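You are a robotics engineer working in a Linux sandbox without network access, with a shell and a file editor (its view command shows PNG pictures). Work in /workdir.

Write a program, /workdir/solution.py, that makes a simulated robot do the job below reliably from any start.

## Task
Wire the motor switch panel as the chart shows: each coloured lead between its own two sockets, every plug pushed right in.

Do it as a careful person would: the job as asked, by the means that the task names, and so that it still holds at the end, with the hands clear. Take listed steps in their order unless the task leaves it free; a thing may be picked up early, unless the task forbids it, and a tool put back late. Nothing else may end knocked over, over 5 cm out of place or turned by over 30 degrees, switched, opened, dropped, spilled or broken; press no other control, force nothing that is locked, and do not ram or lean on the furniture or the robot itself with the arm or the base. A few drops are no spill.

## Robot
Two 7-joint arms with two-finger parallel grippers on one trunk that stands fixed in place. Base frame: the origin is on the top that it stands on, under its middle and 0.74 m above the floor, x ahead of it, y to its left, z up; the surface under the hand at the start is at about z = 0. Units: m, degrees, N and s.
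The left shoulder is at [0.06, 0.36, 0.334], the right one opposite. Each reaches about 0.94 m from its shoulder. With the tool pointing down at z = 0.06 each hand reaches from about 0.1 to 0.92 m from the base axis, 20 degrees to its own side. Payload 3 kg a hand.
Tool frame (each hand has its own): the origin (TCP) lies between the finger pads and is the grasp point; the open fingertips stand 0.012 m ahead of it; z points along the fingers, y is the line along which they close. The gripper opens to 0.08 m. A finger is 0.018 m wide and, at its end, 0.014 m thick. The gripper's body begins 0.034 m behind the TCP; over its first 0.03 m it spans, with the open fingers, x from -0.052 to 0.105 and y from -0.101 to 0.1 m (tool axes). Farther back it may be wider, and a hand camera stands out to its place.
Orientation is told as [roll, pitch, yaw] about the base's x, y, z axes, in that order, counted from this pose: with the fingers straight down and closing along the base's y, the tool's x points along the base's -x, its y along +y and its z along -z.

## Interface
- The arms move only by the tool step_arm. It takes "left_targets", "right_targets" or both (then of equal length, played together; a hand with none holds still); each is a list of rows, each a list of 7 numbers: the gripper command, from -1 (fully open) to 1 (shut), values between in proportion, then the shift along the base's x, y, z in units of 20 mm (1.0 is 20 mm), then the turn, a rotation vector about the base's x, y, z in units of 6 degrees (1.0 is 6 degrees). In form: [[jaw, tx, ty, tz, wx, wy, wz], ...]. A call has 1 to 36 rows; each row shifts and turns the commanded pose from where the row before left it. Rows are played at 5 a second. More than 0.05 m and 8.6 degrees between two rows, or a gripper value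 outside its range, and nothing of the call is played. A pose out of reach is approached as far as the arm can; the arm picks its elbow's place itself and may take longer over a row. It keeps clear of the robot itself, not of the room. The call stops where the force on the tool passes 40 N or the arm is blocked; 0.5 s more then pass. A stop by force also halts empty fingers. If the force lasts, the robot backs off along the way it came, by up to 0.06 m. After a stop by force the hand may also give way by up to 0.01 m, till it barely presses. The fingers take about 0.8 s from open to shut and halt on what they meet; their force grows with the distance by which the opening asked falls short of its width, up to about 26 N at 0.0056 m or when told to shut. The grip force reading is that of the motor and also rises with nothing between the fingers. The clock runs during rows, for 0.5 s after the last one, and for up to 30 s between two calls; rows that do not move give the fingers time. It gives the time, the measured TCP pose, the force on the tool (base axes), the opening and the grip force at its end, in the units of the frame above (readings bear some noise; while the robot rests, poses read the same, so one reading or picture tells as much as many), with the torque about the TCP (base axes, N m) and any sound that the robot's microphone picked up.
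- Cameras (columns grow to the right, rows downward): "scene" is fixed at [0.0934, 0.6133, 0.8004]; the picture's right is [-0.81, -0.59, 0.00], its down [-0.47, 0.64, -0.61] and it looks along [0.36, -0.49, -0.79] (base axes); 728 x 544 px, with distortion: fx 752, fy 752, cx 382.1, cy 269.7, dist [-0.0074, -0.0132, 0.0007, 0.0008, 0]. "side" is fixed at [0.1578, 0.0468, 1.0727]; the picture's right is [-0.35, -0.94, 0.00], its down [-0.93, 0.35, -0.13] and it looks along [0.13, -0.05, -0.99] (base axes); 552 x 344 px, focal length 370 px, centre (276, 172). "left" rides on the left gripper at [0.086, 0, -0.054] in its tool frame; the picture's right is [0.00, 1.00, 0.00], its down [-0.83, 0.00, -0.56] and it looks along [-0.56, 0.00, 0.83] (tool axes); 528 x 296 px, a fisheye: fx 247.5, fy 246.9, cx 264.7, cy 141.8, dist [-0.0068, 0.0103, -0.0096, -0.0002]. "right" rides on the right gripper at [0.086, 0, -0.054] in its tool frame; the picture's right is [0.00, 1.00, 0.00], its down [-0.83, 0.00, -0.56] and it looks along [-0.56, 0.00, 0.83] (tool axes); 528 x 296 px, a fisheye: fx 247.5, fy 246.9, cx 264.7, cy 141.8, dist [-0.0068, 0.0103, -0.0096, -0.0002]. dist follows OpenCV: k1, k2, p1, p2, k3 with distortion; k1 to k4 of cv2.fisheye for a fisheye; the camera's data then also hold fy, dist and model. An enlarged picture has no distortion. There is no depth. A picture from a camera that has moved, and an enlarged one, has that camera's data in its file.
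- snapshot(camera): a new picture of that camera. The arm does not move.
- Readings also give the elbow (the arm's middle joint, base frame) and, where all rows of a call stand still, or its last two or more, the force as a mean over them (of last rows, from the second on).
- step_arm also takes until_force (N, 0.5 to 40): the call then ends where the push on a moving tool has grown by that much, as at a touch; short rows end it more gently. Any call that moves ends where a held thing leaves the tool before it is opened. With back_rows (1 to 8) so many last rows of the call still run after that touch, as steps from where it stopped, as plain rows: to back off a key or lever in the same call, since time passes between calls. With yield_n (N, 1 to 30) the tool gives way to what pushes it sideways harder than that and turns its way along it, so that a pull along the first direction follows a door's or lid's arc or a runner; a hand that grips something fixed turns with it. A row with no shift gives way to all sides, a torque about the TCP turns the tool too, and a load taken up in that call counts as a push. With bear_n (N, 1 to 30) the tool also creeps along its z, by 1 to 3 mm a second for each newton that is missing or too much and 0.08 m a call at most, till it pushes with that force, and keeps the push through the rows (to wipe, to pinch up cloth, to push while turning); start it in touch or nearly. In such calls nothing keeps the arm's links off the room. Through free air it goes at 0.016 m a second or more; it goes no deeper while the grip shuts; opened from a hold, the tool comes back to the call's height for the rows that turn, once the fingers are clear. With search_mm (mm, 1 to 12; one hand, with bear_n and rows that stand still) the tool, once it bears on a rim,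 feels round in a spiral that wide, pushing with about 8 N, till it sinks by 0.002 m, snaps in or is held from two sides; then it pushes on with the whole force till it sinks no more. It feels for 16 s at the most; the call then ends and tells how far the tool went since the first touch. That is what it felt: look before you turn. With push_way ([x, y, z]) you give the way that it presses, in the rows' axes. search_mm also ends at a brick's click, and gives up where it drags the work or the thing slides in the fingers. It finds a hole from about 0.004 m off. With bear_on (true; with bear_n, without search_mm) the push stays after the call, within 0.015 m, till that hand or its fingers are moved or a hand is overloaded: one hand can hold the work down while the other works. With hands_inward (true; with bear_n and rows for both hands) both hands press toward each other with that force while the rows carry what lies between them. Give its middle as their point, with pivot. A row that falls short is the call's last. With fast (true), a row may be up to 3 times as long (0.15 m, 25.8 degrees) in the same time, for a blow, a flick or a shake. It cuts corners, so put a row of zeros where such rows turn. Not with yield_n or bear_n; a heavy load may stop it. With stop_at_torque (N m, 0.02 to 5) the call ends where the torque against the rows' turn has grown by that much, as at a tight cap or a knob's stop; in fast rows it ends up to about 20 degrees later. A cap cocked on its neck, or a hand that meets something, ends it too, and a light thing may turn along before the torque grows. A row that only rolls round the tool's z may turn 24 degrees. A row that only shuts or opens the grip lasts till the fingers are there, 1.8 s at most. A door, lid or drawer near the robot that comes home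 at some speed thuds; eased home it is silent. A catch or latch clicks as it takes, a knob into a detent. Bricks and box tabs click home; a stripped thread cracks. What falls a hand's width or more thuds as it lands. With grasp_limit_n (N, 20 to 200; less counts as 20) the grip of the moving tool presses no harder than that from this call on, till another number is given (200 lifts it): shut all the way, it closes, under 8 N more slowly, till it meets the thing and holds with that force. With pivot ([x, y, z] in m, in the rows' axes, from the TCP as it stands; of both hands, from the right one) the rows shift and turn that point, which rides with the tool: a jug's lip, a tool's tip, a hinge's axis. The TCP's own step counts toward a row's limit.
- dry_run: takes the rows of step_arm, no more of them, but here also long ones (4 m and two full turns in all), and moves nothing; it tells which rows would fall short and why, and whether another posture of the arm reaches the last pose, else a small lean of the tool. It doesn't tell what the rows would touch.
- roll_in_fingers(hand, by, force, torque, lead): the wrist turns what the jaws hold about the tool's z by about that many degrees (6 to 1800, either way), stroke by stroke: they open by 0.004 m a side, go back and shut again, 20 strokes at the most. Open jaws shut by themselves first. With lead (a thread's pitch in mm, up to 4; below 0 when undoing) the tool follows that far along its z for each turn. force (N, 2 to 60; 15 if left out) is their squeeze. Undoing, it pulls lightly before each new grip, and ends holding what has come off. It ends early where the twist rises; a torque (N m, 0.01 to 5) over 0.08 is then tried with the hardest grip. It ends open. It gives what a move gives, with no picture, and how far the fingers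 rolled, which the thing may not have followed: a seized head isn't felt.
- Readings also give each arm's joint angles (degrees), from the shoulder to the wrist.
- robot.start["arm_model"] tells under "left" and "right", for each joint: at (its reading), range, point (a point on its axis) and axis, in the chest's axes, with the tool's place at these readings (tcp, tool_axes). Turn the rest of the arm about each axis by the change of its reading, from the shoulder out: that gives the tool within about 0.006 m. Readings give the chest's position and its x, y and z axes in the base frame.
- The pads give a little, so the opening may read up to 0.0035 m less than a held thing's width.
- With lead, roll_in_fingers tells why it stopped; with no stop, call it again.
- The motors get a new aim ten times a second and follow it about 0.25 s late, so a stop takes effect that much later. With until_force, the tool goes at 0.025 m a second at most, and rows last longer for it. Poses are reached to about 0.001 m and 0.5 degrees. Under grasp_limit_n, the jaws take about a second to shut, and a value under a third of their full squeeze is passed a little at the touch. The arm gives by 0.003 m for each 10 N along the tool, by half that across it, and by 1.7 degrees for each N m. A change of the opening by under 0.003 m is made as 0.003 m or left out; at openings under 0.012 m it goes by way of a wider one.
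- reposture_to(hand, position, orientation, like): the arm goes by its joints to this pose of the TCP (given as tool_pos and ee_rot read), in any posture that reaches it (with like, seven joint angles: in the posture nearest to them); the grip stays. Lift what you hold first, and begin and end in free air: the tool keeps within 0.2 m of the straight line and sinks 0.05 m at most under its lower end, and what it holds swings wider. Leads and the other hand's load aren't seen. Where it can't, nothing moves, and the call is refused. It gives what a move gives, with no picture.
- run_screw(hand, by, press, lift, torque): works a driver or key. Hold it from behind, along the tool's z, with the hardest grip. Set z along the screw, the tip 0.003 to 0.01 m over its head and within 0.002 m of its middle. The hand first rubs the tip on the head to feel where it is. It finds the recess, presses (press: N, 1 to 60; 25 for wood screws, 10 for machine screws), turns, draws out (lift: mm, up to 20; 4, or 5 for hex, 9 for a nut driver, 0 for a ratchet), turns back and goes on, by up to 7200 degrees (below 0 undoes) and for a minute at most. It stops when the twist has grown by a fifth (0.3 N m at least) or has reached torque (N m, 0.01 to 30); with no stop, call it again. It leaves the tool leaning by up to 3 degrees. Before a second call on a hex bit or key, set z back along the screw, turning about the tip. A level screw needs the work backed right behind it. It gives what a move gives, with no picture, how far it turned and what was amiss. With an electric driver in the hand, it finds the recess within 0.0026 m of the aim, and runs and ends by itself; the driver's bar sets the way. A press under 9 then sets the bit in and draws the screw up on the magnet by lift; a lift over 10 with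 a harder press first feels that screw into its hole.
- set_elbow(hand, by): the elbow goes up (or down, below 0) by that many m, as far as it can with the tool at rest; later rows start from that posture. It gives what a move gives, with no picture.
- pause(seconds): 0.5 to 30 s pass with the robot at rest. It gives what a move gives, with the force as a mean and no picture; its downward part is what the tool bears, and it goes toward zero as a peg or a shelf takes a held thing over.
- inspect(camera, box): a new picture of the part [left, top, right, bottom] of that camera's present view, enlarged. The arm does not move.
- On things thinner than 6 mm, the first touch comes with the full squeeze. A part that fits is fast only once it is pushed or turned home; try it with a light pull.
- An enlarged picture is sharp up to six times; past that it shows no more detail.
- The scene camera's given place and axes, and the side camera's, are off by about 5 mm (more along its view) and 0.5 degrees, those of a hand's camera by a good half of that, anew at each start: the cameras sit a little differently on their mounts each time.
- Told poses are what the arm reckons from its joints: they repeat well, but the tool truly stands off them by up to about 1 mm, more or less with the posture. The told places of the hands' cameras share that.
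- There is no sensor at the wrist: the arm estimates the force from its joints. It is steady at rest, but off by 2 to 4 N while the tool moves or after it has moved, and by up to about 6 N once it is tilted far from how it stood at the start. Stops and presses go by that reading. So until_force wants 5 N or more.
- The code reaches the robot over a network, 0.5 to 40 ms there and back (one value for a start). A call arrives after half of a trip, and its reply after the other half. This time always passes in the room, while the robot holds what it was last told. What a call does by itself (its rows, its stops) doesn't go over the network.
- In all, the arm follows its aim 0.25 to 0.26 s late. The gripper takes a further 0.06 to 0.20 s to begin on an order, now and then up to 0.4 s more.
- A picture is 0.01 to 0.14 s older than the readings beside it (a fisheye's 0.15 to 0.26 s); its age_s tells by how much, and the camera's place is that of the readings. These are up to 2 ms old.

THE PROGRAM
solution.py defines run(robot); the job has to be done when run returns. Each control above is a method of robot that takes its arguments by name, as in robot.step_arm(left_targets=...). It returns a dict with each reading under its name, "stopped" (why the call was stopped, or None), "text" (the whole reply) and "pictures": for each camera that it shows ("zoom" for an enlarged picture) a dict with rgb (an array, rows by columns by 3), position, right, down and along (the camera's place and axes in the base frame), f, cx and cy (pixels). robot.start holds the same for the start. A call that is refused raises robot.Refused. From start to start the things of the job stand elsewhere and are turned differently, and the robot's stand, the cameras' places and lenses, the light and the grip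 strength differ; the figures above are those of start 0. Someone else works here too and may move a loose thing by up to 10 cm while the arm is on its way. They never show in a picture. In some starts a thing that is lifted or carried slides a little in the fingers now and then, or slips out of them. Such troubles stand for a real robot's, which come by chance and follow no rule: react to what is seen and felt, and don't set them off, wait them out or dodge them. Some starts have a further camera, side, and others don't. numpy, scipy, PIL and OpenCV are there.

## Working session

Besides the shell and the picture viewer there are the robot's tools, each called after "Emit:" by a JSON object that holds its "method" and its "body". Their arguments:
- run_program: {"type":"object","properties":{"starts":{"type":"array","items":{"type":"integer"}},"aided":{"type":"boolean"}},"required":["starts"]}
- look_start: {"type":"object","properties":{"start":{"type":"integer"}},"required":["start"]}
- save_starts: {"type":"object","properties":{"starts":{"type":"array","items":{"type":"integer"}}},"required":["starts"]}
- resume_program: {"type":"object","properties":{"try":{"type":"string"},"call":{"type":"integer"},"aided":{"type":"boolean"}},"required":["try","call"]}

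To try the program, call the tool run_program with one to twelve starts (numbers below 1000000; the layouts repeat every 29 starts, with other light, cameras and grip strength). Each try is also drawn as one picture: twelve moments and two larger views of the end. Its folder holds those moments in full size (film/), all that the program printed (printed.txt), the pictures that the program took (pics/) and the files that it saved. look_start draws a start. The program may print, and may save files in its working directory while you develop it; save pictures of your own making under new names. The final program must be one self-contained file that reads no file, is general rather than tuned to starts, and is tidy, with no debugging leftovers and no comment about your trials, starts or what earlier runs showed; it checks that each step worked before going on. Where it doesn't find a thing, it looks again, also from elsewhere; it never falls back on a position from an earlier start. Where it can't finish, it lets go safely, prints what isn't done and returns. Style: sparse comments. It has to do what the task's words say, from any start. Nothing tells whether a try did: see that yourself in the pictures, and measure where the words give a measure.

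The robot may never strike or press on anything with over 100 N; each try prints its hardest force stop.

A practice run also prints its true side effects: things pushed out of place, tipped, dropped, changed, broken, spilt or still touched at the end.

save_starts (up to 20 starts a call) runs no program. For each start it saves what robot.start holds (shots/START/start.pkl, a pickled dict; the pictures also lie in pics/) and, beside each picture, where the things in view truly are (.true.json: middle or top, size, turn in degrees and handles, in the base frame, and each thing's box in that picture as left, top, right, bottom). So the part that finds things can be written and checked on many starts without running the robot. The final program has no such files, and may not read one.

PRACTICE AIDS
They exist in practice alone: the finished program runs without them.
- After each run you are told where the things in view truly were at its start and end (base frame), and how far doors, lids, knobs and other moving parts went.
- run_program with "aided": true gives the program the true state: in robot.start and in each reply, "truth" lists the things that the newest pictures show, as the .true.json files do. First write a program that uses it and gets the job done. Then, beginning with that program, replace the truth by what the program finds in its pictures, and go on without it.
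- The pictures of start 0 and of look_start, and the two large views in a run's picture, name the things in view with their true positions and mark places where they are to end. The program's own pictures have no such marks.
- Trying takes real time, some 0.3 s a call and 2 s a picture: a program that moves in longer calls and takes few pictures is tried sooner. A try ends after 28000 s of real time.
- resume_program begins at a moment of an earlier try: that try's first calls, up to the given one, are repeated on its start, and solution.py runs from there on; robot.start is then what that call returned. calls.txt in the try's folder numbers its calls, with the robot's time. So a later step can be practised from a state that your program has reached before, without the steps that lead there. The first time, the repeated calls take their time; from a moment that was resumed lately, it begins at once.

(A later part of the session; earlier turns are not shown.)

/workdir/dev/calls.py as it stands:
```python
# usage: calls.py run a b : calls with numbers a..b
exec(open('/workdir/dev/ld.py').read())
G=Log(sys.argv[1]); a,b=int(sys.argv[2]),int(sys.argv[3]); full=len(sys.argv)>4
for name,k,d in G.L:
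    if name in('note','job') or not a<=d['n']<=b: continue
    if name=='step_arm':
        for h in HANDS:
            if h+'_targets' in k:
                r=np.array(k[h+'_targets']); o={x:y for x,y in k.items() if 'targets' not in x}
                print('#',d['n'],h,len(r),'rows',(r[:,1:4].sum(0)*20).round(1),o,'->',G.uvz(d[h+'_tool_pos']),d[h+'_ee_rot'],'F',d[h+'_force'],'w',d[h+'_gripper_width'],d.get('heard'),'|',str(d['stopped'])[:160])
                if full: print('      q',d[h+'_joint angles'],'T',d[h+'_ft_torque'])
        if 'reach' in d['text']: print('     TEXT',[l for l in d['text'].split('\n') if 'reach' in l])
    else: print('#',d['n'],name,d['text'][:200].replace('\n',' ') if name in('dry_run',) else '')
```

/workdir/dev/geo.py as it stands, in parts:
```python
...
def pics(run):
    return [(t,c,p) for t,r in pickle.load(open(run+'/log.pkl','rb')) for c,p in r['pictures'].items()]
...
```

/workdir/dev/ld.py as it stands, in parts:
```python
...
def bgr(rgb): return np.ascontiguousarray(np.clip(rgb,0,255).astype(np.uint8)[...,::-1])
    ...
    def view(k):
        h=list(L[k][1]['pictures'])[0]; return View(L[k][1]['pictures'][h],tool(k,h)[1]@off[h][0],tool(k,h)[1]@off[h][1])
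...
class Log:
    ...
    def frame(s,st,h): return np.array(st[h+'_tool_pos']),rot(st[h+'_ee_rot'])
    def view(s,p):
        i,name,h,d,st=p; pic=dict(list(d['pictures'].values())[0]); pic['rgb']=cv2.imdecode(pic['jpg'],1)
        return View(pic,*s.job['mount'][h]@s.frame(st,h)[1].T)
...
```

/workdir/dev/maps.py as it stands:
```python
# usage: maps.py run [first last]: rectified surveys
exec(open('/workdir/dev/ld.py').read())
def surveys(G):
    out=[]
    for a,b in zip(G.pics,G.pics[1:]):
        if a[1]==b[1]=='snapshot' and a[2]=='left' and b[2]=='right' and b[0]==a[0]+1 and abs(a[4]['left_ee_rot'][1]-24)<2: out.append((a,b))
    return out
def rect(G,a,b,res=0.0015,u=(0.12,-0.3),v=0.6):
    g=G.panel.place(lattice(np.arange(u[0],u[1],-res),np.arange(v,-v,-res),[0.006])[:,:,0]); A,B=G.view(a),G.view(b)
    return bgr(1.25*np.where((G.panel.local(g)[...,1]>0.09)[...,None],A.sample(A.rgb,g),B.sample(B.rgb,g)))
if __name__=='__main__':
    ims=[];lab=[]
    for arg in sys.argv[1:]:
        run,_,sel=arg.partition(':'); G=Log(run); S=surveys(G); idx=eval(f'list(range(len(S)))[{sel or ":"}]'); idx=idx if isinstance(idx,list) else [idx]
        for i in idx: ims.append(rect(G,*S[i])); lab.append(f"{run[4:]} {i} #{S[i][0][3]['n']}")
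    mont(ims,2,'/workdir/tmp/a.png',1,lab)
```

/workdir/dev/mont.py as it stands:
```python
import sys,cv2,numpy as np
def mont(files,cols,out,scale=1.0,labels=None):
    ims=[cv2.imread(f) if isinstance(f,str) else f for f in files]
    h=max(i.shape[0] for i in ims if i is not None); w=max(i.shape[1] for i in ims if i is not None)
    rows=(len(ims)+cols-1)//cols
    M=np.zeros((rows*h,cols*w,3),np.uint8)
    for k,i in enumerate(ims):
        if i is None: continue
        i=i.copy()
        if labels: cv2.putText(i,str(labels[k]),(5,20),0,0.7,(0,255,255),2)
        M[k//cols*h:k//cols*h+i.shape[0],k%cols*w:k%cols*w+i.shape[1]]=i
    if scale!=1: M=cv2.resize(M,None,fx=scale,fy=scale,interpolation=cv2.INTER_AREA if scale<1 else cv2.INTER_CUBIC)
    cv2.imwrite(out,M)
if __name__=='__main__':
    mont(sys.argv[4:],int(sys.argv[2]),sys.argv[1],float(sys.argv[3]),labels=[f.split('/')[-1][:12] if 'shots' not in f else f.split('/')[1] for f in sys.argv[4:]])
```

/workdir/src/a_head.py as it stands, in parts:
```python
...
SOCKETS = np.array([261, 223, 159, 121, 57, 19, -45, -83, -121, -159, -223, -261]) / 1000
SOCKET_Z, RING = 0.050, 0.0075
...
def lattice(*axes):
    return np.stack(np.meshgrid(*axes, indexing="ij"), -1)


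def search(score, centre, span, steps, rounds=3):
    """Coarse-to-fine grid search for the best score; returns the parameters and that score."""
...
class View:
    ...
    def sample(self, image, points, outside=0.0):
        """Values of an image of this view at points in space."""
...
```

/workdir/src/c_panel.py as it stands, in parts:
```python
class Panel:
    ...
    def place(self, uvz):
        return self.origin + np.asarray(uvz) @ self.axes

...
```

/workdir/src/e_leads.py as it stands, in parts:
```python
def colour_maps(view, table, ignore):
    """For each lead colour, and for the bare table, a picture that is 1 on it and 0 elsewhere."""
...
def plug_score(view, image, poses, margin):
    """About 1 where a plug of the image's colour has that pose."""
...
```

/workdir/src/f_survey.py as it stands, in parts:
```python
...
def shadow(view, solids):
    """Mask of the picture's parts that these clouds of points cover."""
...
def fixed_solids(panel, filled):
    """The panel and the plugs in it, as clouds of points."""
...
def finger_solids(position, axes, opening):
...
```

```bash
cd /workdir; (python3 dev/calls.py 015_start24 205 217 q; python3 dev/calls.py 015_start24 279 283 q; echo;  python3 dev/calls.py 015_start0 288 308 q; echo; python3 dev/calls.py 015_start4 254 304 q) | sed 's/| None//; s/None//' | cut -c1-250 | grep -v "snapshot" | awk '{ if ($1=="q") printf " %s\n", substr($0, 7, index($0,"T [")-7); else printf "%s%s", $0, (($0 ~ / rows /) ? "" : "\n") }'
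```

```text
# 205 left 14 rows [  38.3 -531.6  -35. ] {} -> [-69.7 249.6 300.6] [0.1, 24.3, 0.5] F [-0.5, -0.4, 0.0] w 0.0204   q [-10.3, -17.4, 41.6, 135.1, 22.9, 81.4, 20.1] 
# 205 right 14 rows [ -50.2 -371.1  206.6] {} -> [ -70.7 -249.7  300.5] [0.0, 24.2, 0.0] F [-2.2, 0.3, 0.7] w 0.0204   q [-4.0, -26.4, -0.6, 147.6, -2.2, 82.9, -3.9] 
# 208 dry_run every row is in reach
# 209 left 14 rows [-38.3 531.6  35. ] {} -> [-107.6  781.5  335. ] [-0.3, 0.2, 0.2] F [0.7, 0.7, -0.2] w 0.0204   q [-35.9, -29.9, -10.4, 147.3, -5.7, 62.6, -42.1] 
# 209 right 14 rows [   6.4  293.4 -195. ] {} -> [-63.6  44.1 105. ] [-0.1, -0.1, -5.3] F [0.8, -0.3, -2.7] w 0.0204   q [8.7, 4.7, 30.5, 155.7, -7.1, 20.4, 51.2] 
# 211 right 5 rows [ 16.9  -2.6 -73. ] {} -> [-46.2  42.   41.6] [-0.5, -15.1, -0.5] F [-1.9, 0.2, 29.2] w 0.0241   q [36.2, 19.3, -5.0, 147.2, -81.9, 6.8, 113.3] 
# 212 left 15 rows [ 108.6 -421.3  -35.2] {} -> [  0.4 360.2 300.6] [-0.1, 24.2, -0.1] F [0.7, 0.9, -0.8] w 0.0204   q [-13.5, -11.7, 29.7, 132.3, 11.9, 81.8, 10.2] 
# 212 right 15 rows [  47.  -401.9  258.4] {} -> [  -0.3 -360.8  290.5] [0.6, 25.0, 0.3] F [0.6, 0.2, 1.2] w 0.0244   q [14.1, -10.2, -30.7, 132.4, -11.2, 81.1, -11.2] 
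# 215 dry_run every row is in reach
# 216 left 14 rows [-108.1  421.5   35. ] {} -> [-106.8  781.3  335.1] [0.1, 0.0, 0.1] F [0.9, -0.7, -0.4] w 0.0204   q [-36.2, -29.9, -10.0, 147.4, -5.7, 62.2, -42.1] 
# 216 right 14 rows [ -64.3  403.  -195. ] {} -> [-63.2  42.6  96.1] [0.4, 0.9, -7.1] F [-0.3, 0.1, -0.1] w 0.0244   q [36.8, 5.7, 3.6, 155.6, 1.8, 19.1, 45.7] 
# 217 left 16 rows [  18.  -611.2    4.9] {} -> [-89.6 169.5 341.1] [-0.2, 24.1, -0.1] F [-0.2, 1.6, -0.3] w 0.0204   q [-13.4, -15.9, 52.1, 125.6, 26.3, 85.8, 28.4] 
# 217 right 16 rows [ -26.4 -212.6  243.9] {} -> [ -90.7 -171.   339.1] [0.3, 24.0, 0.1] F [-2.1, 2.2, -0.2] w 0.0244   q [26.4, -33.9, -16.8, 146.4, -3.3, 89.7, 14.9] 
# 279 dry_run every row is in reach
# 280 left 14 rows [-38.3 531.6  35. ] {} -> [-108.6  781.2  335.2] [0.0, 0.2, -0.3] F [0.6, -1.1, -1.0] w 0.0204   q [-17.0, -33.5, -27.6, 147.0, -16.6, 64.5, -33.5] 
# 280 right 14 rows [ -11.    53.6 -195. ] {} -> [ -79.8 -197.1  103. ] [-0.1, 0.1, -13.0] F [-0.8, 0.0, -0.2] w 0.0199   q [44.7, -14.1, -52.4, 173.6, -37.1, 18.8, 41.8] 
# 282 right 4 rows [ 10.4  -3.9 -74.8] {} -> [ -73.5 -200.3   72.1] [0.0, 0.0, -13.0] F [-1.2, 0.1, 0.6] w 0.0199   q [66.1, -0.8, -64.4, 173.5, -5.7, 6.9, 20.4] 
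     TEXT ['right hand out of reach, approached as far as the arm can: row 2 (row 2: joint 4 at its end (1 is at the shoulder); short by 0.017 m and 0.0 degrees)']
# 283 left 12 rows [ 109.6 -421.2  -35.4] {} -> [  0.8 360.3 300. ] [0.0, 24.2, 0.5] F [0.0, -0.9, -0.3] w 0.0204   q [6.6, -10.3, 10.4, 132.5, 8.8, 81.1, 13.8] 
# 283 right 12 rows [  73.8 -159.6  227.9] {} -> [  -0.1 -359.4  300.5] [0.1, 23.8, 0.1] F [-1.8, -0.9, 0.7] w 0.0199   q [52.4, -25.5, -64.4, 131.3, -24.7, 86.6, 2.4] 

# 288 dry_run every row is in reach
# 289 left 12 rows [-38.4 430.5  35. ] {} -> [-108.2  680.4  334.8] [0.1, 0.2, -0.3] F [0.5, 1.3, -0.9] w 0.0202   q [-17.0, -33.3, -27.6, 147.1, -16.7, 64.2, -33.4] 
# 289 right 12 rows [   3.2  -84.9 -195. ] {} -> [ -67.1 -334.8  105.1] [0.0, 0.0, -9.2] F [-0.4, 0.1, 0.0] w 0.0205   q [13.5, -9.6, -20.4, 173.2, -12.2, 16.1, 14.3] 
# 291 right 5 rows [ 10.2  -0.7 -73. ] {} -> [ -56.2 -334.9   31.3] [0.1, -14.3, -9.6] F [0.0, -0.4, -0.2] w 0.0256   q [38.1, 28.0, -45.4, 170.8, -35.5, -31.3, 42.0] 
# 292 right 4 rows [ -0.6  -0.6 -16.4] {'until_force': 10} -> [ -56.6 -336.1   16.1] [0.1, -14.4, -9.6] F [-0.9, 0.8, 0.4] w 0.0256   q [28.1, 29.3, -33.4, 170.5, -25.1, -32.8, 33.0] 
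# 293 right 1 rows [0. 0. 0.] {} -> [ -56.6 -336.2   16.3] [0.1, -14.4, -9.6] F [-0.8, 0.5, 0.9] w 0.0101   q [28.2, 29.3, -33.5, 170.5, -25.1, -32.9, 33.0] 
# 294 right 17 rows [  9.8 177.3  33.3] {} -> [ -62.4 -335.6   74.6] [-0.4, -6.3, -2.6] F [-0.8, -0.6, -1.3] w 0.0101   q [1.8, 1.7, -12.7, 173.8, -27.4, -2.0, 19.2] 
     TEXT ['right hand out of reach, approached as far as the arm can: row 5 (row 5: joint 4 at its end (1 is at the shoulder); short by 0.011 m and 4.0 degrees)']
# 295 dry_run right hand would fall short: row 1, 2 (row 1: joint 4 at its end (1 is at the shoulder); short by 0.046 m and 14.0 degrees; another posture of the arm reaches the last pose)
# 296 dry_run right hand would fall short: row 1, 2 (row 1: joint 4 at its end (1 is at the shoulder); short by 0.046 m and 14.0 degrees; another posture of the arm reaches the last pose)
# 297 dry_run right hand would fall short: row 1, 2 (row 1: joint 4 at its end (1 is at the shoulder); short by 0.046 m and 14.0 degrees; another posture of the arm reaches the last pose)
# 298 dry_run right hand would fall short: row 1, 2, 3 (row 1: joint 4 at its end (1 is at the shoulder); short by 0.046 m and 14.0 degrees; another posture of the arm reaches the last pose)
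# 299 dry_run right hand would fall short: row 1, 2 (row 1: joint 4 at its end (1 is at the shoulder); short by 0.011 m and 6.0 degrees; another posture of the arm reaches the last pose)
# 300 dry_run right hand would fall short: row 1, 2 (row 1: joint 4 at its end (1 is at the shoulder); short by 0.011 m and 6.0 degrees; another posture of the arm reaches the last pose)
# 301 dry_run right hand would fall short: row 1, 2 (row 1: joint 4 at its end (1 is at the shoulder); short by 0.011 m and 6.0 degrees; another posture of the arm reaches the last pose)
# 302 dry_run right hand would fall short: row 1, 2, 3 (row 1: joint 4 at its end (1 is at the shoulder); short by 0.011 m and 6.0 degrees; another posture of the arm reaches the last pose)
# 303 right 1 rows [0. 0. 0.] {} -> [ -62.6 -335.7   74.4] [-0.3, -6.2, -2.7] F [-0.6, -0.9, -0.5] w 0.0202   q [0.0, 1.6, -10.2, 174.0, -24.7, -1.9, 17.2] 
# 304 right 2 rows [ 0.  0. 35.] {} -> [ -62.7 -335.8   77.2] [-0.4, -6.2, -2.7] F [-0.3, -0.7, -0.9] w 0.0202   q [-0.4, 0.6, -9.4, 174.3, -23.1, -1.2, 16.1] 
     TEXT ['right hand out of reach, approached as far as the arm can: row 1 (row 1: joint 4 at its end (1 is at the shoulder); short by 0.015 m and 0.0 degrees)']
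# 305 left 10 rows [ 108.7 -321.1  -34.5] {} -> [-94.5 641.1 330.8] [-0.1, 3.0, -0.1] F [0.7, 2.8, -0.3] w 0.0202   q [-15.5, -33.9, -22.9, 148.6, -15.5, 66.6, -28.0] 
# 305 right 10 rows [ 62.7 -24.1 222.8] {} -> [ -62.6 -335.8   77.1] [-0.3, -6.2, -2.7] F [-0.4, -0.8, -0.6] w 0.0202   q [-0.6, 0.5, -8.5, 174.4, -20.8, -1.2, 14.4] 
     TEXT ['right hand out of reach, approached as far as the arm can: row 1 (row 1: joint 4 at its end (1 is at the shoulder); short by 0.036 m and 1.0 degrees)']
# 306 left 1 rows [0. 0. 0.] {} -> [-94.6 640.7 330.8] [0.0, 2.8, 0.0] F [0.9, 3.0, 0.4] w 0.0202   q [-15.5, -34.1, -22.9, 148.7, -15.5, 66.5, -27.9] 
# 307 right 5 rows [  0.    0.  222.9] {} -> [ -62.5 -335.8   77.2] [-0.3, -6.2, -2.7] F [-0.4, -0.8, -0.7] w 0.0202   q [-0.7, 0.5, -8.4, 174.4, -20.4, -1.2, 14.1] 
     TEXT ['right hand out of reach, approached as far as the arm can: row 1 (row 1: joint 4 at its end (1 is at the shoulder); short by 0.045 m and 0.0 degrees)']
# 308 left 9 rows [  94.9 -281.   -30.8] {} -> [ -0.1 360.3 299.6] [-0.1, 23.9, 0.0] F [1.1, 2.0, 0.3] w 0.0202   q [2.1, -13.8, 2.8, 136.2, 2.7, 81.4, 3.8] 
# 308 right 9 rows [ 62.5 -24.1 222.8] {} -> [  -0.2 -359.8  299.9] [0.0, 24.0, 0.2] F [-0.2, -0.4, -0.3] w 0.0202   q [32.0, -16.7, -35.2, 135.7, -9.7, 82.5, 3.2] 

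# 254 left 16 rows [  39.4 -431.6  -35. ] {} -> [-70.1 249.5 300.3] [0.0, 24.0, 0.2] F [-1.5, 0.5, 1.3] w 0.0203   q [30.3, -21.5, -8.0, 143.6, 6.6, 79.9, 21.3] 
# 254 right 16 rows [ -52.2 -511.8  207.6] {} -> [ -69.3 -249.1  299.2] [0.1, 24.0, -0.2] F [0.0, 2.7, -0.9] w 0.0199   q [-11.3, -27.1, 20.3, 146.8, 11.3, 83.3, 1.3] 
# 257 dry_run every row is in reach
# 258 left 10 rows [  11.   -49.6 -195. ] {} -> [-58.6 199.9 105.6] [-0.2, -0.2, -4.3] F [-1.2, 0.4, 0.9] w 0.0203   q [31.4, -0.2, 1.5, 161.7, 0.2, 18.2, 28.6] 
# 258 right 10 rows [ -38.1 -348.4   35. ] {} -> [-106.9 -597.1  334.8] [0.4, 0.1, 0.2] F [-0.7, 2.9, -0.7] w 0.0199   q [-30.6, -30.4, -15.2, 147.3, -8.3, 62.9, -40.1] 
# 260 left 5 rows [  9.7  -0.4 -73. ] {} -> [-49.6 198.8  41.7] [0.3, -15.1, -3.9] F [-6.2, 0.9, 27.7] w 0.0246   q [78.2, 26.9, -51.1, 158.3, -54.3, -16.3, 83.7] 
# 261 left 11 rows [ 50.  161.1 258.3] {} -> [  0.5 360.6 290.7] [-0.5, 24.5, -0.5] F [0.0, 0.4, -0.3] w 0.0242   q [70.9, -27.1, -61.2, 135.6, -16.2, 83.4, 22.7] 
# 261 right 11 rows [107.6 236.9 -34.8] {} -> [   0.4 -359.6  299.5] [-0.4, 24.1, -0.5] F [-0.4, 1.0, -0.8] w 0.0199   q [-16.0, -13.8, 10.3, 136.1, -0.4, 81.6, -5.9] 
# 264 reposture_to 
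# 265 dry_run every row is in reach
# 266 left 18 rows [-110.6  321.1   44.5] {} -> [-110.8  680.7  335.5] [0.1, 0.3, 0.0] F [-1.9, 1.7, 1.7] w 0.0242   q [-17.2, -33.2, -27.2, 146.9, -16.4, 64.4, -33.2] 
# 266 right 18 rows [ -61.6  614.1 -195. ] {} -> [-62.8 254.5 105. ] [-0.4, 0.0, -11.1] F [-0.2, 1.5, -1.4] w 0.0199   q [33.1, 40.0, 31.7, 102.8, -28.5, 45.8, 90.4] 
# 268 right 5 rows [ 18.8  13.7 -73. ] {} -> [-43.6 268.   31.7] [-0.2, -14.2, -0.5] F [-1.1, 1.6, 1.1] w 0.0238   q [44.2, 47.3, 19.7, 98.8, -47.1, 37.4, 96.1] 
# 269 right 4 rows [ -0.8  -0.3 -16.8] {'until_force': 10} -> [-44.3 268.2  15.4] [-0.2, -14.2, -0.5] F [-1.0, 1.7, 1.6] w 0.0238   q [45.1, 49.3, 18.7, 97.8, -47.9, 36.3, 96.9] 
# 270 right 1 rows [0. 0. 0.] {} -> [-44.8 267.7  15.4] [-0.2, -14.2, -0.5] F [-1.1, 1.9, 1.0] w 0.0   q [45.1, 49.2, 18.7, 98.0, -47.9, 36.3, 97.0] 
# 271 right 1 rows [0. 0. 0.] {} -> [-44.9 267.8  15.3] [-0.2, -14.3, -0.5] F [-1.0, 2.0, 0.8] w 0.0199   q [45.1, 49.2, 18.7, 98.0, -48.0, 36.3, 97.0] 
# 272 right 2 rows [ 0.  0. 35.] {} -> [-44.7 267.5  49.9] [-0.1, -14.3, -0.5] F [-1.2, 2.8, -0.9] w 0.0199   q [42.8, 45.3, 21.6, 100.0, -47.1, 38.7, 95.8] 
# 273 left 16 rows [  19.6 -510.8    4.5] {} -> [-90.8 170.2 340.2] [0.0, 23.7, -0.1] F [-1.2, 0.5, 0.4] w 0.0242   q [8.7, -22.1, 21.9, 136.6, 18.9, 86.0, 22.6] 
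# 273 right 16 rows [ -46.4 -437.6  289.6] {} -> [ -89.9 -170.1  340.2] [0.0, 23.9, 0.0] F [-1.2, 2.1, -1.7] w 0.0199   q [4.3, -28.5, 16.1, 142.4, 14.4, 88.7, 13.7] 
# 276 dry_run every row is in reach
# 277 left 12 rows [  31.   30. -235.] {} -> [-59.3 200.8 105.2] [-0.3, -0.2, 0.1] F [-1.8, 0.6, 1.5] w 0.0242   q [1.4, -0.3, 31.7, 161.9, 1.0, 17.9, 32.3] 
# 277 right 12 rows [ -18.3 -428.4   -5. ] {} -> [-106.6 -598.1  334.9] [0.1, -0.3, 0.1] F [-0.1, 3.5, -0.5] w 0.0199   q [-17.7, -33.1, -27.0, 147.1, -15.7, 63.8, -33.8] 
# 279 left 4 rows [  8.6   0.5 -73.9] {} -> [-49.5 199.1  40.9] [0.5, -8.8, -0.5] F [-0.7, -3.0, 28.2] w 0.0265   q [29.3, 16.9, -7.0, 154.5, -66.8, 2.0, 89.0] 
# 280 left 10 rows [-20.4  51.  259.1] {} -> [-70.7 251.6 290.1] [-0.9, 24.9, -0.1] F [-1.1, -1.2, -0.7] w 0.0273   q [14.1, -20.5, 6.8, 144.2, 11.7, 79.8, 15.6] 
# 280 right 10 rows [ 37.5 348.1 -35. ] {} -> [ -70.  -250.4  299.3] [0.0, 24.1, -0.1] F [-1.1, 0.4, -0.2] w 0.0199   q [2.0, -25.8, 7.7, 147.1, 6.8, 82.5, 6.0] 
# 283 dry_run every row is in reach
# 284 left 10 rows [  41.    10.9 -195. ] {} -> [-30.5 262.2  95.3] [-0.8, 1.2, -0.1] F [-1.4, 0.3, 1.4] w 0.0273   q [11.1, 1.7, 11.2, 161.6, 2.8, 17.5, 19.5] 
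# 284 right 10 rows [ -38.1 -348.4   35. ] {} -> [-107.2 -598.3  334.7] [0.0, 0.4, 0.1] F [0.0, 3.7, -0.6] w 0.0199   q [-17.9, -32.8, -26.6, 146.9, -15.9, 64.3, -33.8] 
# 285 left 9 rows [ 30.8  97.7 204.7] {} -> [  1.  360.  300.5] [0.0, 23.9, 0.0] F [-2.8, -0.2, 0.9] w 0.0273   q [4.8, -13.4, 0.5, 135.7, 2.3, 81.5, 4.4] 
# 285 right 9 rows [107.8 238.  -34.7] {} -> [  -0.3 -359.8  299.8] [-0.1, 23.9, -0.2] F [-1.0, 1.6, -1.6] w 0.0199   q [-2.8, -13.9, -2.4, 136.3, -2.7, 81.4, -3.8] 
# 288 dry_run every row is in reach
# 289 left 18 rows [-109.7  321.8   35. ] {} -> [-109.9  681.1  335.3] [0.0, -0.2, 0.3] F [-1.5, -0.6, 0.5] w 0.0273   q [-13.9, -34.3, -30.3, 147.0, -18.2, 64.5, -31.3] 
# 289 right 18 rows [ -60.5  615.  -195. ] {} -> [-61.1 254.5 105.6] [0.0, -0.1, -10.0] F [-0.4, 2.6, -0.2] w 0.0199   q [41.2, 37.1, 22.3, 103.6, -19.8, 43.0, 84.1] 
# 291 right 5 rows [ 17.3  13.1 -72.6] {} -> [-44.2 268.4  33. ] [0.2, -18.6, -10.1] F [0.4, 1.9, 1.1] w 0.0199   q [57.0, 45.5, 6.7, 98.8, -39.7, 36.5, 104.1] 
# 292 right 4 rows [ -0.8  -0.5 -17.6] {'until_force': 10} -> [-45.1 268.   15.1] [0.2, -18.6, -10.1] F [-0.9, 1.6, 1.8] w 0.0199   q [57.5, 47.6, 6.0, 97.9, -40.4, 35.3, 105.0] 
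# 293 right 1 rows [0. 0. 0.] {} -> [-45.1 267.6  15.2] [0.2, -18.6, -10.1] F [-0.7, 1.8, 1.3] w 0.0   q [57.5, 47.6, 6.0, 98.0, -40.4, 35.2, 105.0] 
# 294 right 1 rows [0. 0. 0.] {} -> [-45.1 267.6  15.2] [0.2, -18.6, -10.1] F [-0.7, 1.7, 1.3] w 0.0199   q [57.5, 47.6, 6.0, 98.0, -40.4, 35.2, 105.0] 
# 295 right 2 rows [ 0.  0. 35.] {} -> [-45.2 267.7  49.7] [-0.4, -18.8, -10.0] F [-0.9, 1.2, -0.9] w 0.0199   q [57.0, 43.4, 7.0, 99.6, -38.9, 38.1, 103.1] 
# 296 left 16 rows [  18.7 -511.2    4.7] {} -> [-89.1 170.3 340.2] [0.0, 24.1, -0.4] F [-1.1, 0.3, -0.1] w 0.0273   q [12.9, -21.0, 18.0, 136.3, 17.5, 85.8, 23.5] 
# 296 right 16 rows [ -46.1 -437.5  289.8] {} -> [ -90.6 -170.1  340.3] [-0.2, 23.9, 0.0] F [-0.3, 2.9, -1.0] w 0.0199   q [22.9, -27.5, -0.4, 142.7, 8.6, 87.1, 20.4] 
# 299 dry_run every row is in reach
# 300 left 12 rows [  29.9   31.1 -235. ] {} -> [-59.5 201.1 104.8] [0.1, 0.0, -6.7] F [-2.9, 0.8, 0.1] w 0.0273   q [7.5, -0.1, 25.4, 161.7, -0.1, 18.4, 26.3] 
# 300 right 12 rows [ -18.3 -428.4   -5. ] {} -> [-107.3 -598.1  334.9] [-0.4, 0.1, 0.1] F [-0.8, 2.3, 0.3] w 0.0199   q [0.9, -40.7, -42.6, 146.2, -28.7, 68.8, -22.9] 
# 302 left 5 rows [ 11.4  -1.  -73. ] {} -> [-49.2 199.8  56.4] [1.5, -15.9, -5.9] F [-0.4, 0.0, 5.7] w 0.0242  | stopped in row 5 (left hand): the force on the tool passed its limit at 58 N (the readings are from after the stop); the commanded pose  q [12.9, 14.4, 9.2, 152.0, -98.7, 8.0, 113.5] 
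# 303 left 13 rows [ 79.1 -30.  143.6] {} -> [ 29.6 169.6 200.5] [-0.5, 24.5, -0.1] F [-0.3, 0.4, -0.4] w 0.0242   q [33.5, 8.1, -7.4, 126.8, 12.9, 67.9, 18.6] 
# 303 right 13 rows [ 138.3  427.7 -134.9] {} -> [  29.7 -169.   199.3] [0.0, 24.1, -0.2] F [-0.7, 0.3, -1.1] w 0.0199   q [30.3, 3.3, -12.7, 133.3, 8.6, 66.8, 12.7] 
```

```bash
cd /workdir
python3 - <<'E'
import pickle,glob,json,numpy as np
np.set_printoptions(precision=3,suppress=True)
s=pickle.load(open('shots/0/start.pkl','rb')); m=s['arm_model']['right']
print(m.keys() if isinstance(m,dict) else type(m))
for k,v in m.items():
    if isinstance(v,list) and isinstance(v[0],dict):
        for j in v: print(j)
    else: print(k,v)
for n in range(29):
    t=json.load(open(glob.glob(f'shots/{n}/pics/*scene*.true.json')[0])); t=t if isinstance(t,list) else t.get('things',t)
    print(n,[ (np.array(x.get('centre',x.get('top')))[:2]*1000).round().astype(int).tolist() for x in t if 'panel' in x['name']],end='; ')
E
```

```text
dict_keys(['at', 'range', 'point', 'axis', 'slides', 'tcp', 'tool_axes'])
at [15.45, 10.85, 5.29, 99.79, -1.07, 69.35, 20.94]
range [[-164.0, 164.0], [-99.0, 99.0], [-164.0, 164.0], [6.0, 174.0], [-164.0, 164.0], [-33.0, 179.0], [-209.0, 119.0]]
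point [[0.06, -0.36, 0.0], [0.06, -0.36, 0.0], [0.1174, -0.3441, 0.3104], [0.1931, -0.3153, 0.2949], [0.5563, -0.1774, 0.237], [0.5563, -0.1774, 0.237], [0.6385, -0.1458, 0.1301]]
axis [[0.0, 0.0, 1.0], [-0.2664, 0.9639, 0.0], [0.1815, 0.0502, 0.9821], [-0.3525, 0.9356, 0.0174], [0.8738, 0.3357, -0.3518], [-0.3587, 0.9335, -0.0001], [0.0008, 0.0002, -1.0]]
slides [False, False, False, False, False, False, False]
tcp [0.6386, -0.1458, 0.0301]
tool_axes [[-1.0, -0.0014, -0.0008], [-0.0014, 1.0, 0.0002], [0.0008, 0.0002, -1.0]]
0 []; 1 []; 2 []; 3 []; 4 []; 5 []; 6 []; 7 []; 8 []; 9 []; 10 []; 11 []; 12 []; 13 []; 14 []; 15 []; 16 []; 17 []; 18 []; 19 []; 20 []; 21 []; 22 []; 23 []; 24 []; 25 []; 26 []; 27 []; 28 []; 
```

```bash
cd /workdir; cat > dev/q.sh <<'E'
python3 dev/calls.py $1 $2 $3 q | sed 's/| None//; s/None//' | cut -c1-250 | grep -v "snapshot" | awk '{ if ($1=="q") printf " %s\n", substr($0, 7, index($0,"T [")-7); else printf "%s%s", $0, (($0 ~ / rows /) ? "" : "\n") }'
E
bash dev/q.sh 015_start7 382 394 | grep -v left; bash dev/q.sh 015_start7 410 412| grep -v left; bash dev/q.sh 015_start1 79 84 | grep -v left; python3 - <<'E'
exec(open('/workdir/dev/ld.py').read())
import json
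t=json.load(open(glob.glob(f'shots/0/pics/*scene*.true.json')[0])); print(str(t)[:500])
for n in range(29):
    t=json.load(open(glob.glob(f'shots/{n}/pics/*scene*.true.json')[0])); t=t if isinstance(t,list) else list(t.values())[0]
    print(n,[(x['name'][:5],(np.array(x.get('centre',x.get('top')))[:2]*1000).round().astype(int).tolist()) for x in t if 'plug' not in x['name'] and 'lead' not in x['name']][:1],end='; ')
E
python3 dev/maps.py 015_start1:5 015_start7:19 015_start7:20 015_start4:12 015_start1:9 015_start24:12
```

```text
# 383 reposture_to 
# 385 dry_run every row is in reach
# 386 right 27 rows [-169.4  125.2 -195. ] {} -> [-239.9 -124.3  105.8] [-0.2, -0.2, 153.2] F [0.9, -0.2, -0.7] w 0.0201   q [55.3, -7.0, 12.7, 170.4, 6.2, 16.2, -91.2] 
# 388 right 5 rows [ -5.    7.8 -73. ] {} -> [-244.9 -116.8   32.9] [-0.1, -14.2, 153.5] F [-1.1, -0.7, -2.9] w 0.0201   q [59.4, 13.6, 12.8, 159.8, 66.9, 12.0, -147.8] 
# 389 right 4 rows [  1.    0.4 -18. ] {'until_force': 10} -> [-243.4 -116.3   14.6] [-0.3, -14.5, 153.5] F [-0.9, 0.3, -0.8] w 0.0201  | stopped in row 4 (right hand): the force on the tool changed by as much as was asked; the commanded pose now lie q [57.2, 18.4, 14.9, 157.0, 73.7, 10.1, -155.4] 
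# 390 right 1 rows [0. 0. 0.] {} -> [-243.3 -116.4   14.9] [-0.3, -14.6, 153.5] F [0.2, 0.7, 0.6] w 0.0101   q [57.2, 18.3, 14.9, 157.1, 73.6, 10.2, -155.4] 
# 391 right 36 rows [ 187.7 -144.1   52.4] {} -> [ -56.1 -261.    67. ] [0.1, -14.5, 0.1] F [-0.5, -1.0, -4.0] w 0.0101   q [57.4, 17.1, -13.3, 147.7, 129.8, -8.2, -85.7] 
# 392 right 3 rows [  8.9   0.  -18. ] {} -> [ -47.4 -260.8   49. ] [0.1, -14.5, 0.1] F [1.3, -0.9, -2.7] w 0.0101   q [57.8, 21.6, -15.9, 144.2, 136.5, -6.0, -93.5] 
# 393 inspect 
# 394 right 2 rows [3.7 1.3 8.5] {} -> [ -44.1 -259.6   57.3] [-0.1, -18.4, 0.2] F [0.3, -2.5, -2.8] w 0.0101   q [73.9, 22.5, -30.9, 145.2, 142.1, -3.0, -96.2] 
# 410 right 2 rows [ 0.  0. 35.] {} -> [ -24.6 -259.3   93.1] [0.1, -18.2, -0.7] F [0.2, -0.9, -3.0] w 0.0201   q [55.5, 14.8, -13.2, 145.5, 126.5, -11.3, -84.4] 
# 411 right 13 rows [ 54.1  89.4 107.3] {} -> [ -12.  -237.7  160.7] [0.0, -8.4, -0.7] F [0.2, -1.4, -1.7] w 0.0201   q [14.6, 14.1, 18.6, 127.9, 163.2, -32.8, -133.2] 
     TEXT ['right hand out of reach, approached as far as the arm can: row 4 (row 4: joint 5, 6 at its end (1 is at the shoulder); short by 0.006 m and 2.0 degrees)']
# 79 dry_run every row is in reach
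# 80 right 12 rows [ -40.9 -256.6 -195. ] {} -> [ -70.9 -507.3  105.5] [0.1, -0.1, -16.5] F [-1.3, -3.3, 1.4] w 0.0207   q [8.8, -11.3, -54.8, 170.2, -29.5, 18.6, -0.7] 
# 82 right 4 rows [ 10.5  -3.6 -74.8] {} -> [ -60.6 -511.    30.4] [-0.1, -0.3, -16.5] F [-2.2, -3.2, 0.0] w 0.0207   q [-5.6, 16.3, -16.5, 161.4, 59.2, 5.3, -64.1] 
# 83 right 4 rows [  0.    0.9 -17.2] {'until_force': 10} -> [ -60.4 -511.1   23.7] [-0.1, -0.3, -16.4] F [-0.2, -1.2, 0.5] w 0.0207  | stopped in row 4 (right hand): the force on the tool changed by as much as was asked; the commanded pose now lies  q [-8.4, 18.0, -13.3, 160.2, 62.9, 4.4, -67.5] 
# 84 right 11 rows [100.6 151.6 276.3] {} -> [  41.2 -358.7  300.3] [-0.1, 24.0, 0.2] F [-0.9, -2.4, -2.7] w 0.0207   q [28.0, -17.5, -31.3, 137.0, -9.3, 82.5, 2.8] 
{'time_s': 0.0, 'things': [{'name': 'yellow link lead', 'centre': [0.267, 0.234, 0.003], 'corners': [[0.22, 0.224, 0.002], [0.324, 0.209, 0.006], [0.326, 0.255, 0.006], [0.222, 0.251, 0.002]], 'top_z': 0.006, 'box': [391, 363, 481, 439]}, {'name': 'yellow plug', 'centre': [0.35, 0.254, 0.006], 'size': [0.012, 0.012, 0.052], 'yaw': -92.0, 'tilt': 90, 'foot_top_z': [0.0, 0.012], 'box': [357, 366, 393, 393]}, {'name': 'yellow plug', 'centre': [0.348, 0.208, 0.006], 'size': [0.012, 0.012, 0.052], 'yTraceback (most recent call last):
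  File "<stdin>", line 6, in <module>
TypeError: 'float' object is not iterable
```

View /workdir/tmp/a.png

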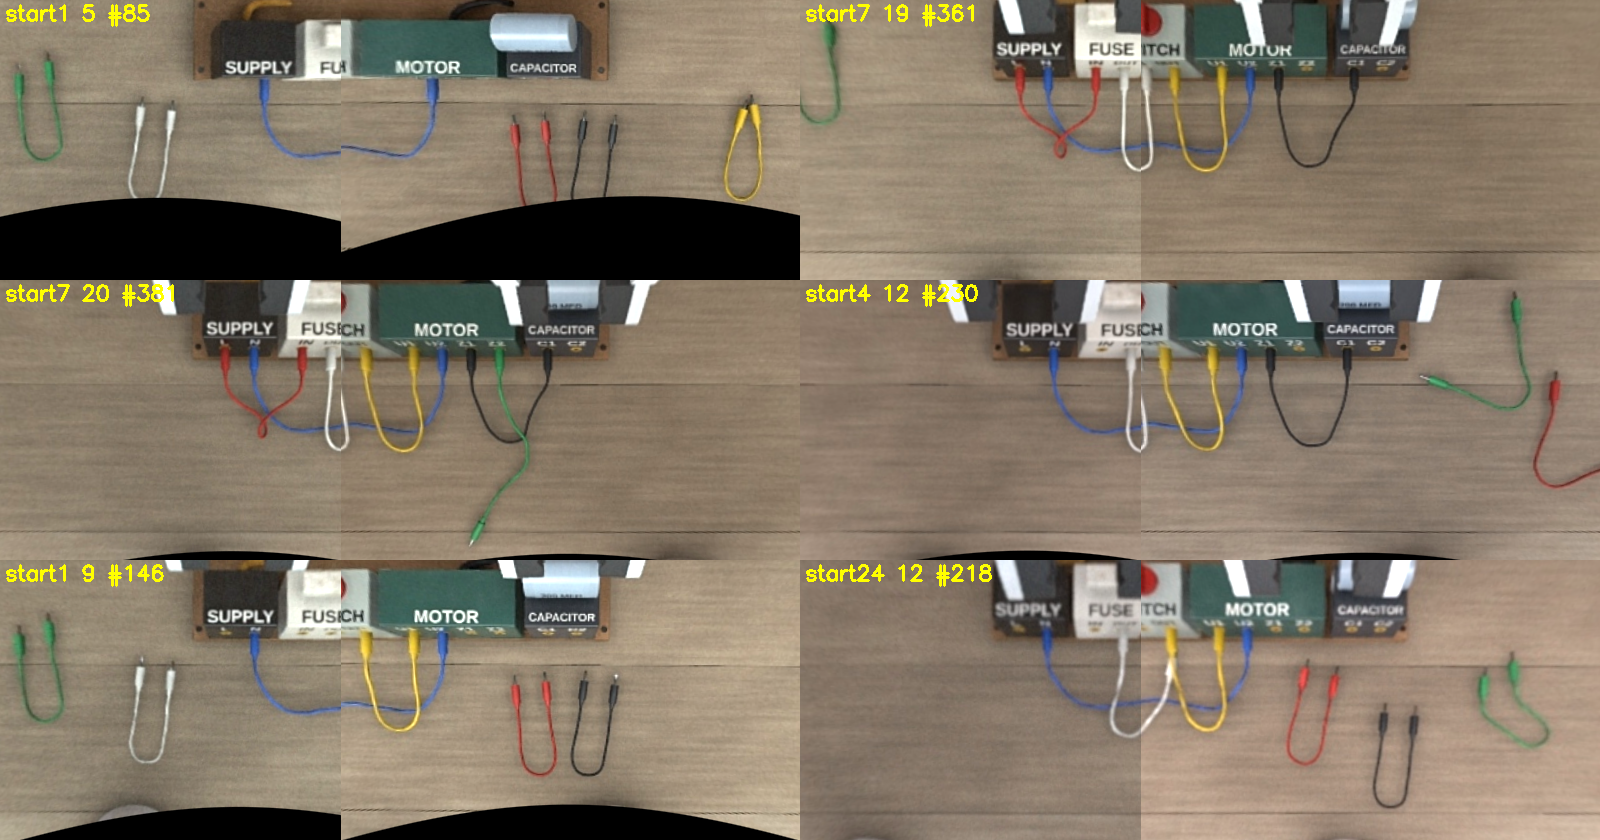

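```bash
cd /workdir; python3 - <<'E'
exec(open('/workdir/dev/ld.py').read())
import json
for n in range(29):
    t=json.load(open(glob.glob(f'shots/{n}/pics/*side*.true.json')[0] if glob.glob(f'shots/{n}/pics/*side*.true.json') else glob.glob(f'shots/{n}/pics/*scene*.true.json')[0]))['things']
    print(n,[(np.array(x.get('centre',x.get('top')))[:2]*1000).round().astype(int).tolist() for x in t if 'plug' not in x['name'] and 'lead' not in x['name'] and 'chart' not in x['name']][:1],end='; ')
ims=[]
for r in ('015_start0','015_start4','015_start1'):
    G=Log(r)
    for p in G.pics[-4:-2]: ims.append(bgr(G.view(p).rgb*1.3))
    print(G.job['panel'])
mont(ims,2,'/workdir/tmp/a.png',1.5)
E
```

```text
0 []; 1 []; 2 []; 3 []; 4 []; 5 []; 6 []; 7 []; 8 []; 9 []; 10 []; 11 []; 12 []; 13 []; 14 []; 15 []; 16 []; 17 []; 18 []; 19 []; 20 []; 21 []; 22 []; 23 []; 24 []; 25 []; 26 []; 27 []; 28 []; (np.float64(0.42881237883754536), np.float64(-0.04036387728666595), np.float64(0.0016289525648636172))
(np.float64(0.4287543662542738), np.float64(-0.04181247136160167), np.float64(-0.0026059618906660504))
(np.float64(0.379093479901296), np.float64(-0.04143997751908047), np.float64(0.004577813407613451))
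```

View /workdir/tmp/a.png

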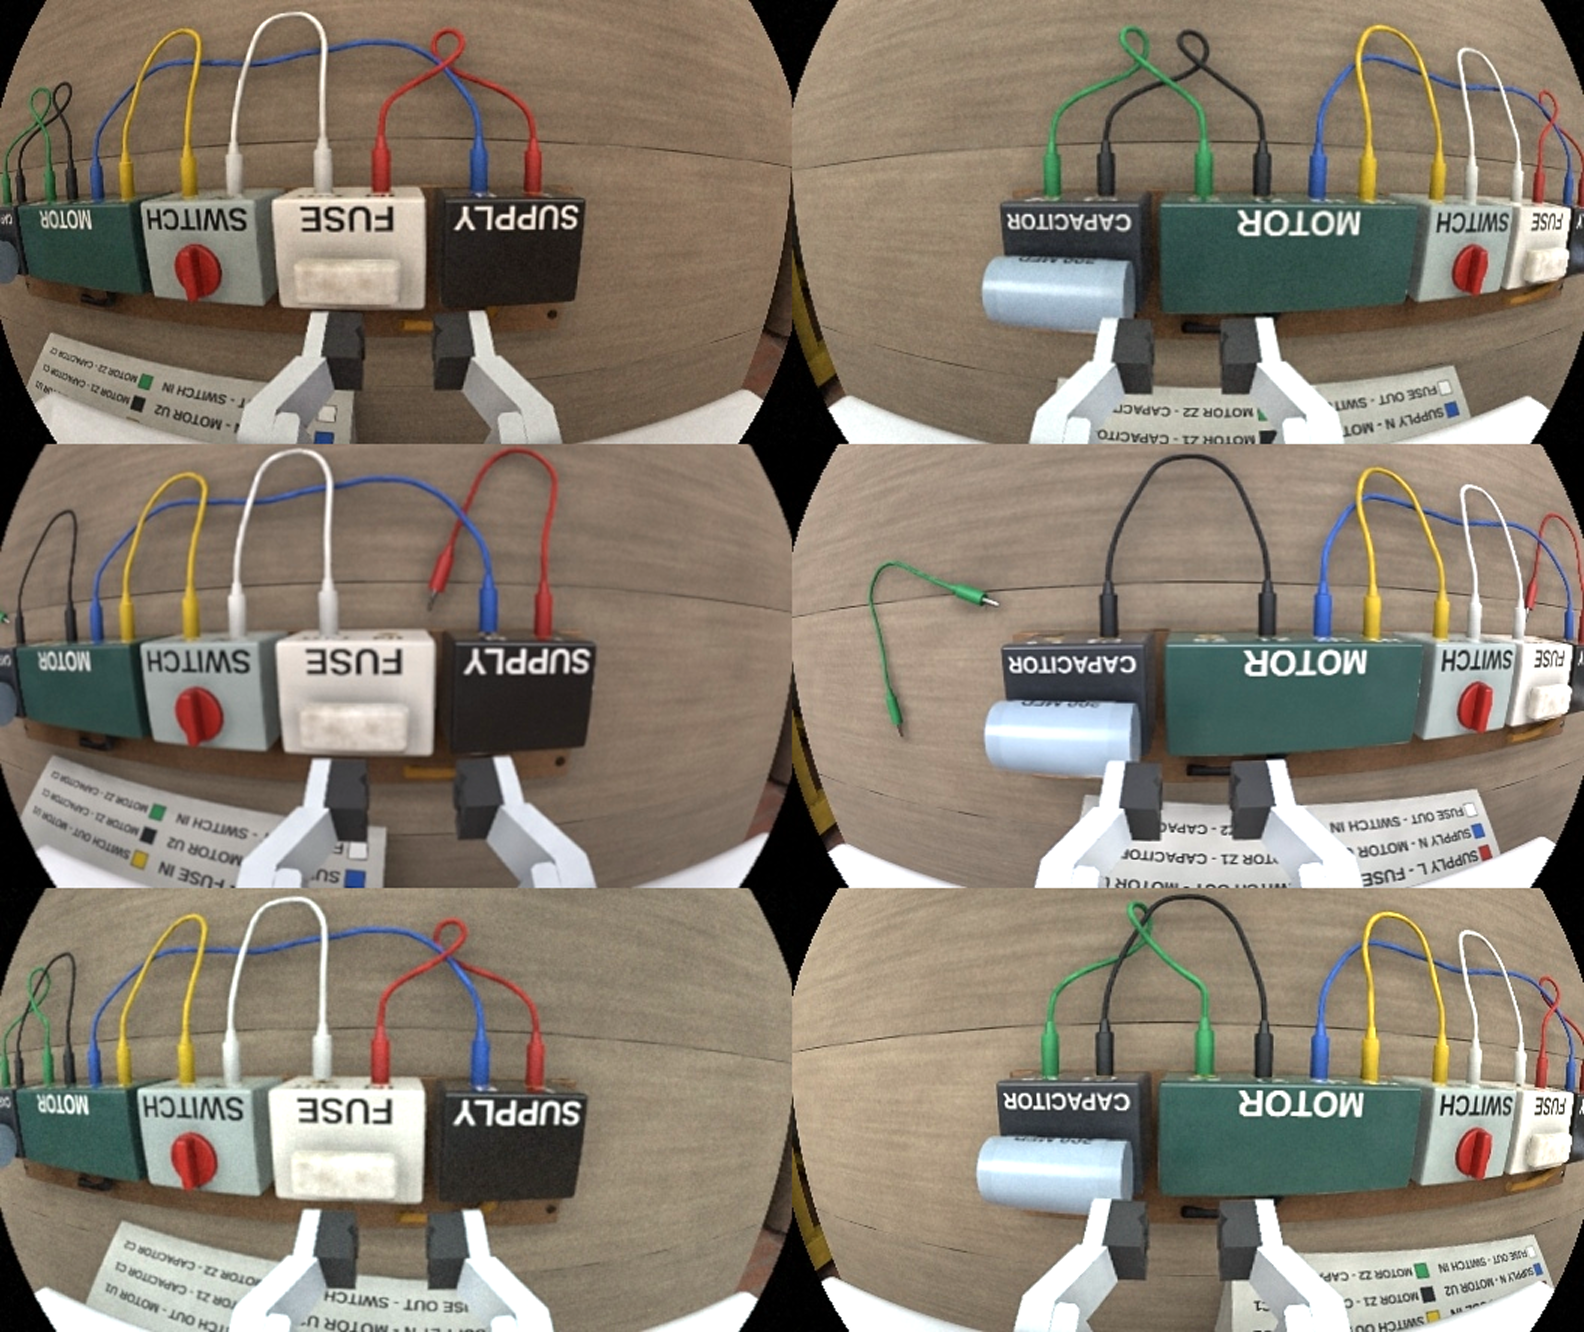

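```bash
cd /workdir; cat > tmp/t.py <<'E'
exec(open('/workdir/dev/ld.py').read())
for r in ('015_start0','015_start4','015_start1','015_start24'):
    G=Log(r); P=G.panel; W={s:c for c,ss in G.job['wiring'].items() for s in ss}
    for p in G.pics[-4:-2]:
        V=G.view(p); M=colour_maps(V,G.job['table'][p[2]],shadow(V,fixed_solids(P,[])[6:]+finger_solids(*G.frame(p[4],p[2]),0.02))|(V.rgb.max(2)<14)); out=[]
        M=colour_maps(V,G.job['table'][p[2]],np.zeros(V.rgb.shape[:2],bool))
        for s in (range(0,7) if p[2]=='left' else range(5,12)):
            def f(uv): return plug_score(V,M[W[s]],np.c_[P.place(np.c_[uv,np.full(len(uv),SOCKET_Z)]),np.full(len(uv),P.yaw),np.zeros(len(uv))],0.0012)
            a,q=search(f,[-0.014,SOCKETS[s]],[0.01,0.004],[21,9])
            # width profile
            us=np.arange(-0.05,-0.012,0.0002); g=P.place(lattice(us,a[1]+np.arange(-0.009,0.0091,0.0005),[SOCKET_Z])[:,:,0]); w=V.sample(M[W[s]],g).sum(1)*0.5
            model=lambda u0: np.interp(us-u0,[-0.027,-0.0255,-0.0185,-0.017],[4,6,9,12])
            c=np.arange(-0.022,-0.004,0.0001); sc=[np.corrcoef(w,model(u0))[0,1] for u0 in c]
            out.append(f"{s}:{a[0]*1000:.1f}/{c[np.argmax(sc)]*1000:.1f}({q:.2f})")
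        print(r[4:],p[2],*out)
G=Log('015_start1'); A,B=[G.view(p) for p in G.pics[-4:-2]]; ims=[]
for z in (0.08,0.09,0.1,0.11):
    g=G.panel.place(lattice(np.arange(0.1,-0.01,-0.0005),np.arange(0.2,-0.02,-0.0005),[z])[:,:,0]); ims.append(bgr(0.6*(A.sample(A.rgb,g)+B.sample(B.rgb,g))))
mont(ims,2,'/workdir/tmp/a.png',1,['80','90','100','110'])
E
python3 tmp/t.py
```

```text
start0 left 0:-9.2/-8.7(0.76) 1:-9.4/-8.2(0.68) 2:-9.1/-8.5(0.82) 3:-10.9/-9.1(0.71) 4:-10.9/-9.3(0.70) 5:-8.9/-8.5(0.71) 6:-9.0/-9.1(0.68)
start0 right 5:-9.2/-9.3(0.70) 6:-8.0/-8.3(0.71) 7:-9.2/-8.5(0.69) 8:-9.7/-8.3(0.85) 9:-9.1/-8.7(0.71) 10:-9.3/-8.1(0.69) 11:-9.7/-8.5(0.72)
start4 left 0:-8.9/-9.0(0.74) 1:-11.8/-11.3(0.73) 2:-14.2/-4.1(0.01) 3:-11.9/-9.9(0.65) 4:-12.1/-10.8(0.74) 5:-10.6/-9.4(0.71) 6:-10.6/-10.2(0.66)
start4 right 5:-9.8/-8.8(0.68) 6:-8.8/-8.4(0.73) 7:-9.4/-9.1(0.70) 8:-9.4/-8.8(0.87) 9:-24.2/-11.4(-0.02) 10:-9.7/-8.8(0.77) 11:-7.6/-6.9(0.01)
start1 left 0:-5.4/-9.2(0.73) 1:-10.1/-8.7(0.67) 2:-10.1/-9.0(0.80) 3:-12.8/-12.0(0.70) 4:-12.6/-11.4(0.70) 5:-10.4/-9.8(0.71) 6:-10.2/-10.7(0.65)
start1 right 5:-8.2/-7.8(0.72) 6:-8.4/-8.7(0.73) 7:-9.8/-8.9(0.71) 8:-9.2/-8.0(0.90) 9:-11.3/-10.2(0.72) 10:-10.6/-9.6(0.69) 11:-10.9/-10.3(0.73)
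start24 left 0:-6.1/-8.8(0.70) 1:-9.0/-9.5(0.64) 2:-10.6/-9.8(0.78) 3:-12.3/-10.4(0.61) 4:-12.3/-10.9(0.70) 5:-11.6/-10.9(0.67) 6:-10.3/-11.5(0.64)
start24 right 5:-10.0/-10.0(0.64) 6:-8.4/-8.5(0.69) 7:-9.9/-8.7(0.67) 8:-9.6/-7.1(0.82) 9:-9.8/-8.6(0.67) 10:-10.0/-8.9(0.70) 11:-9.3/-9.3(0.70)
```

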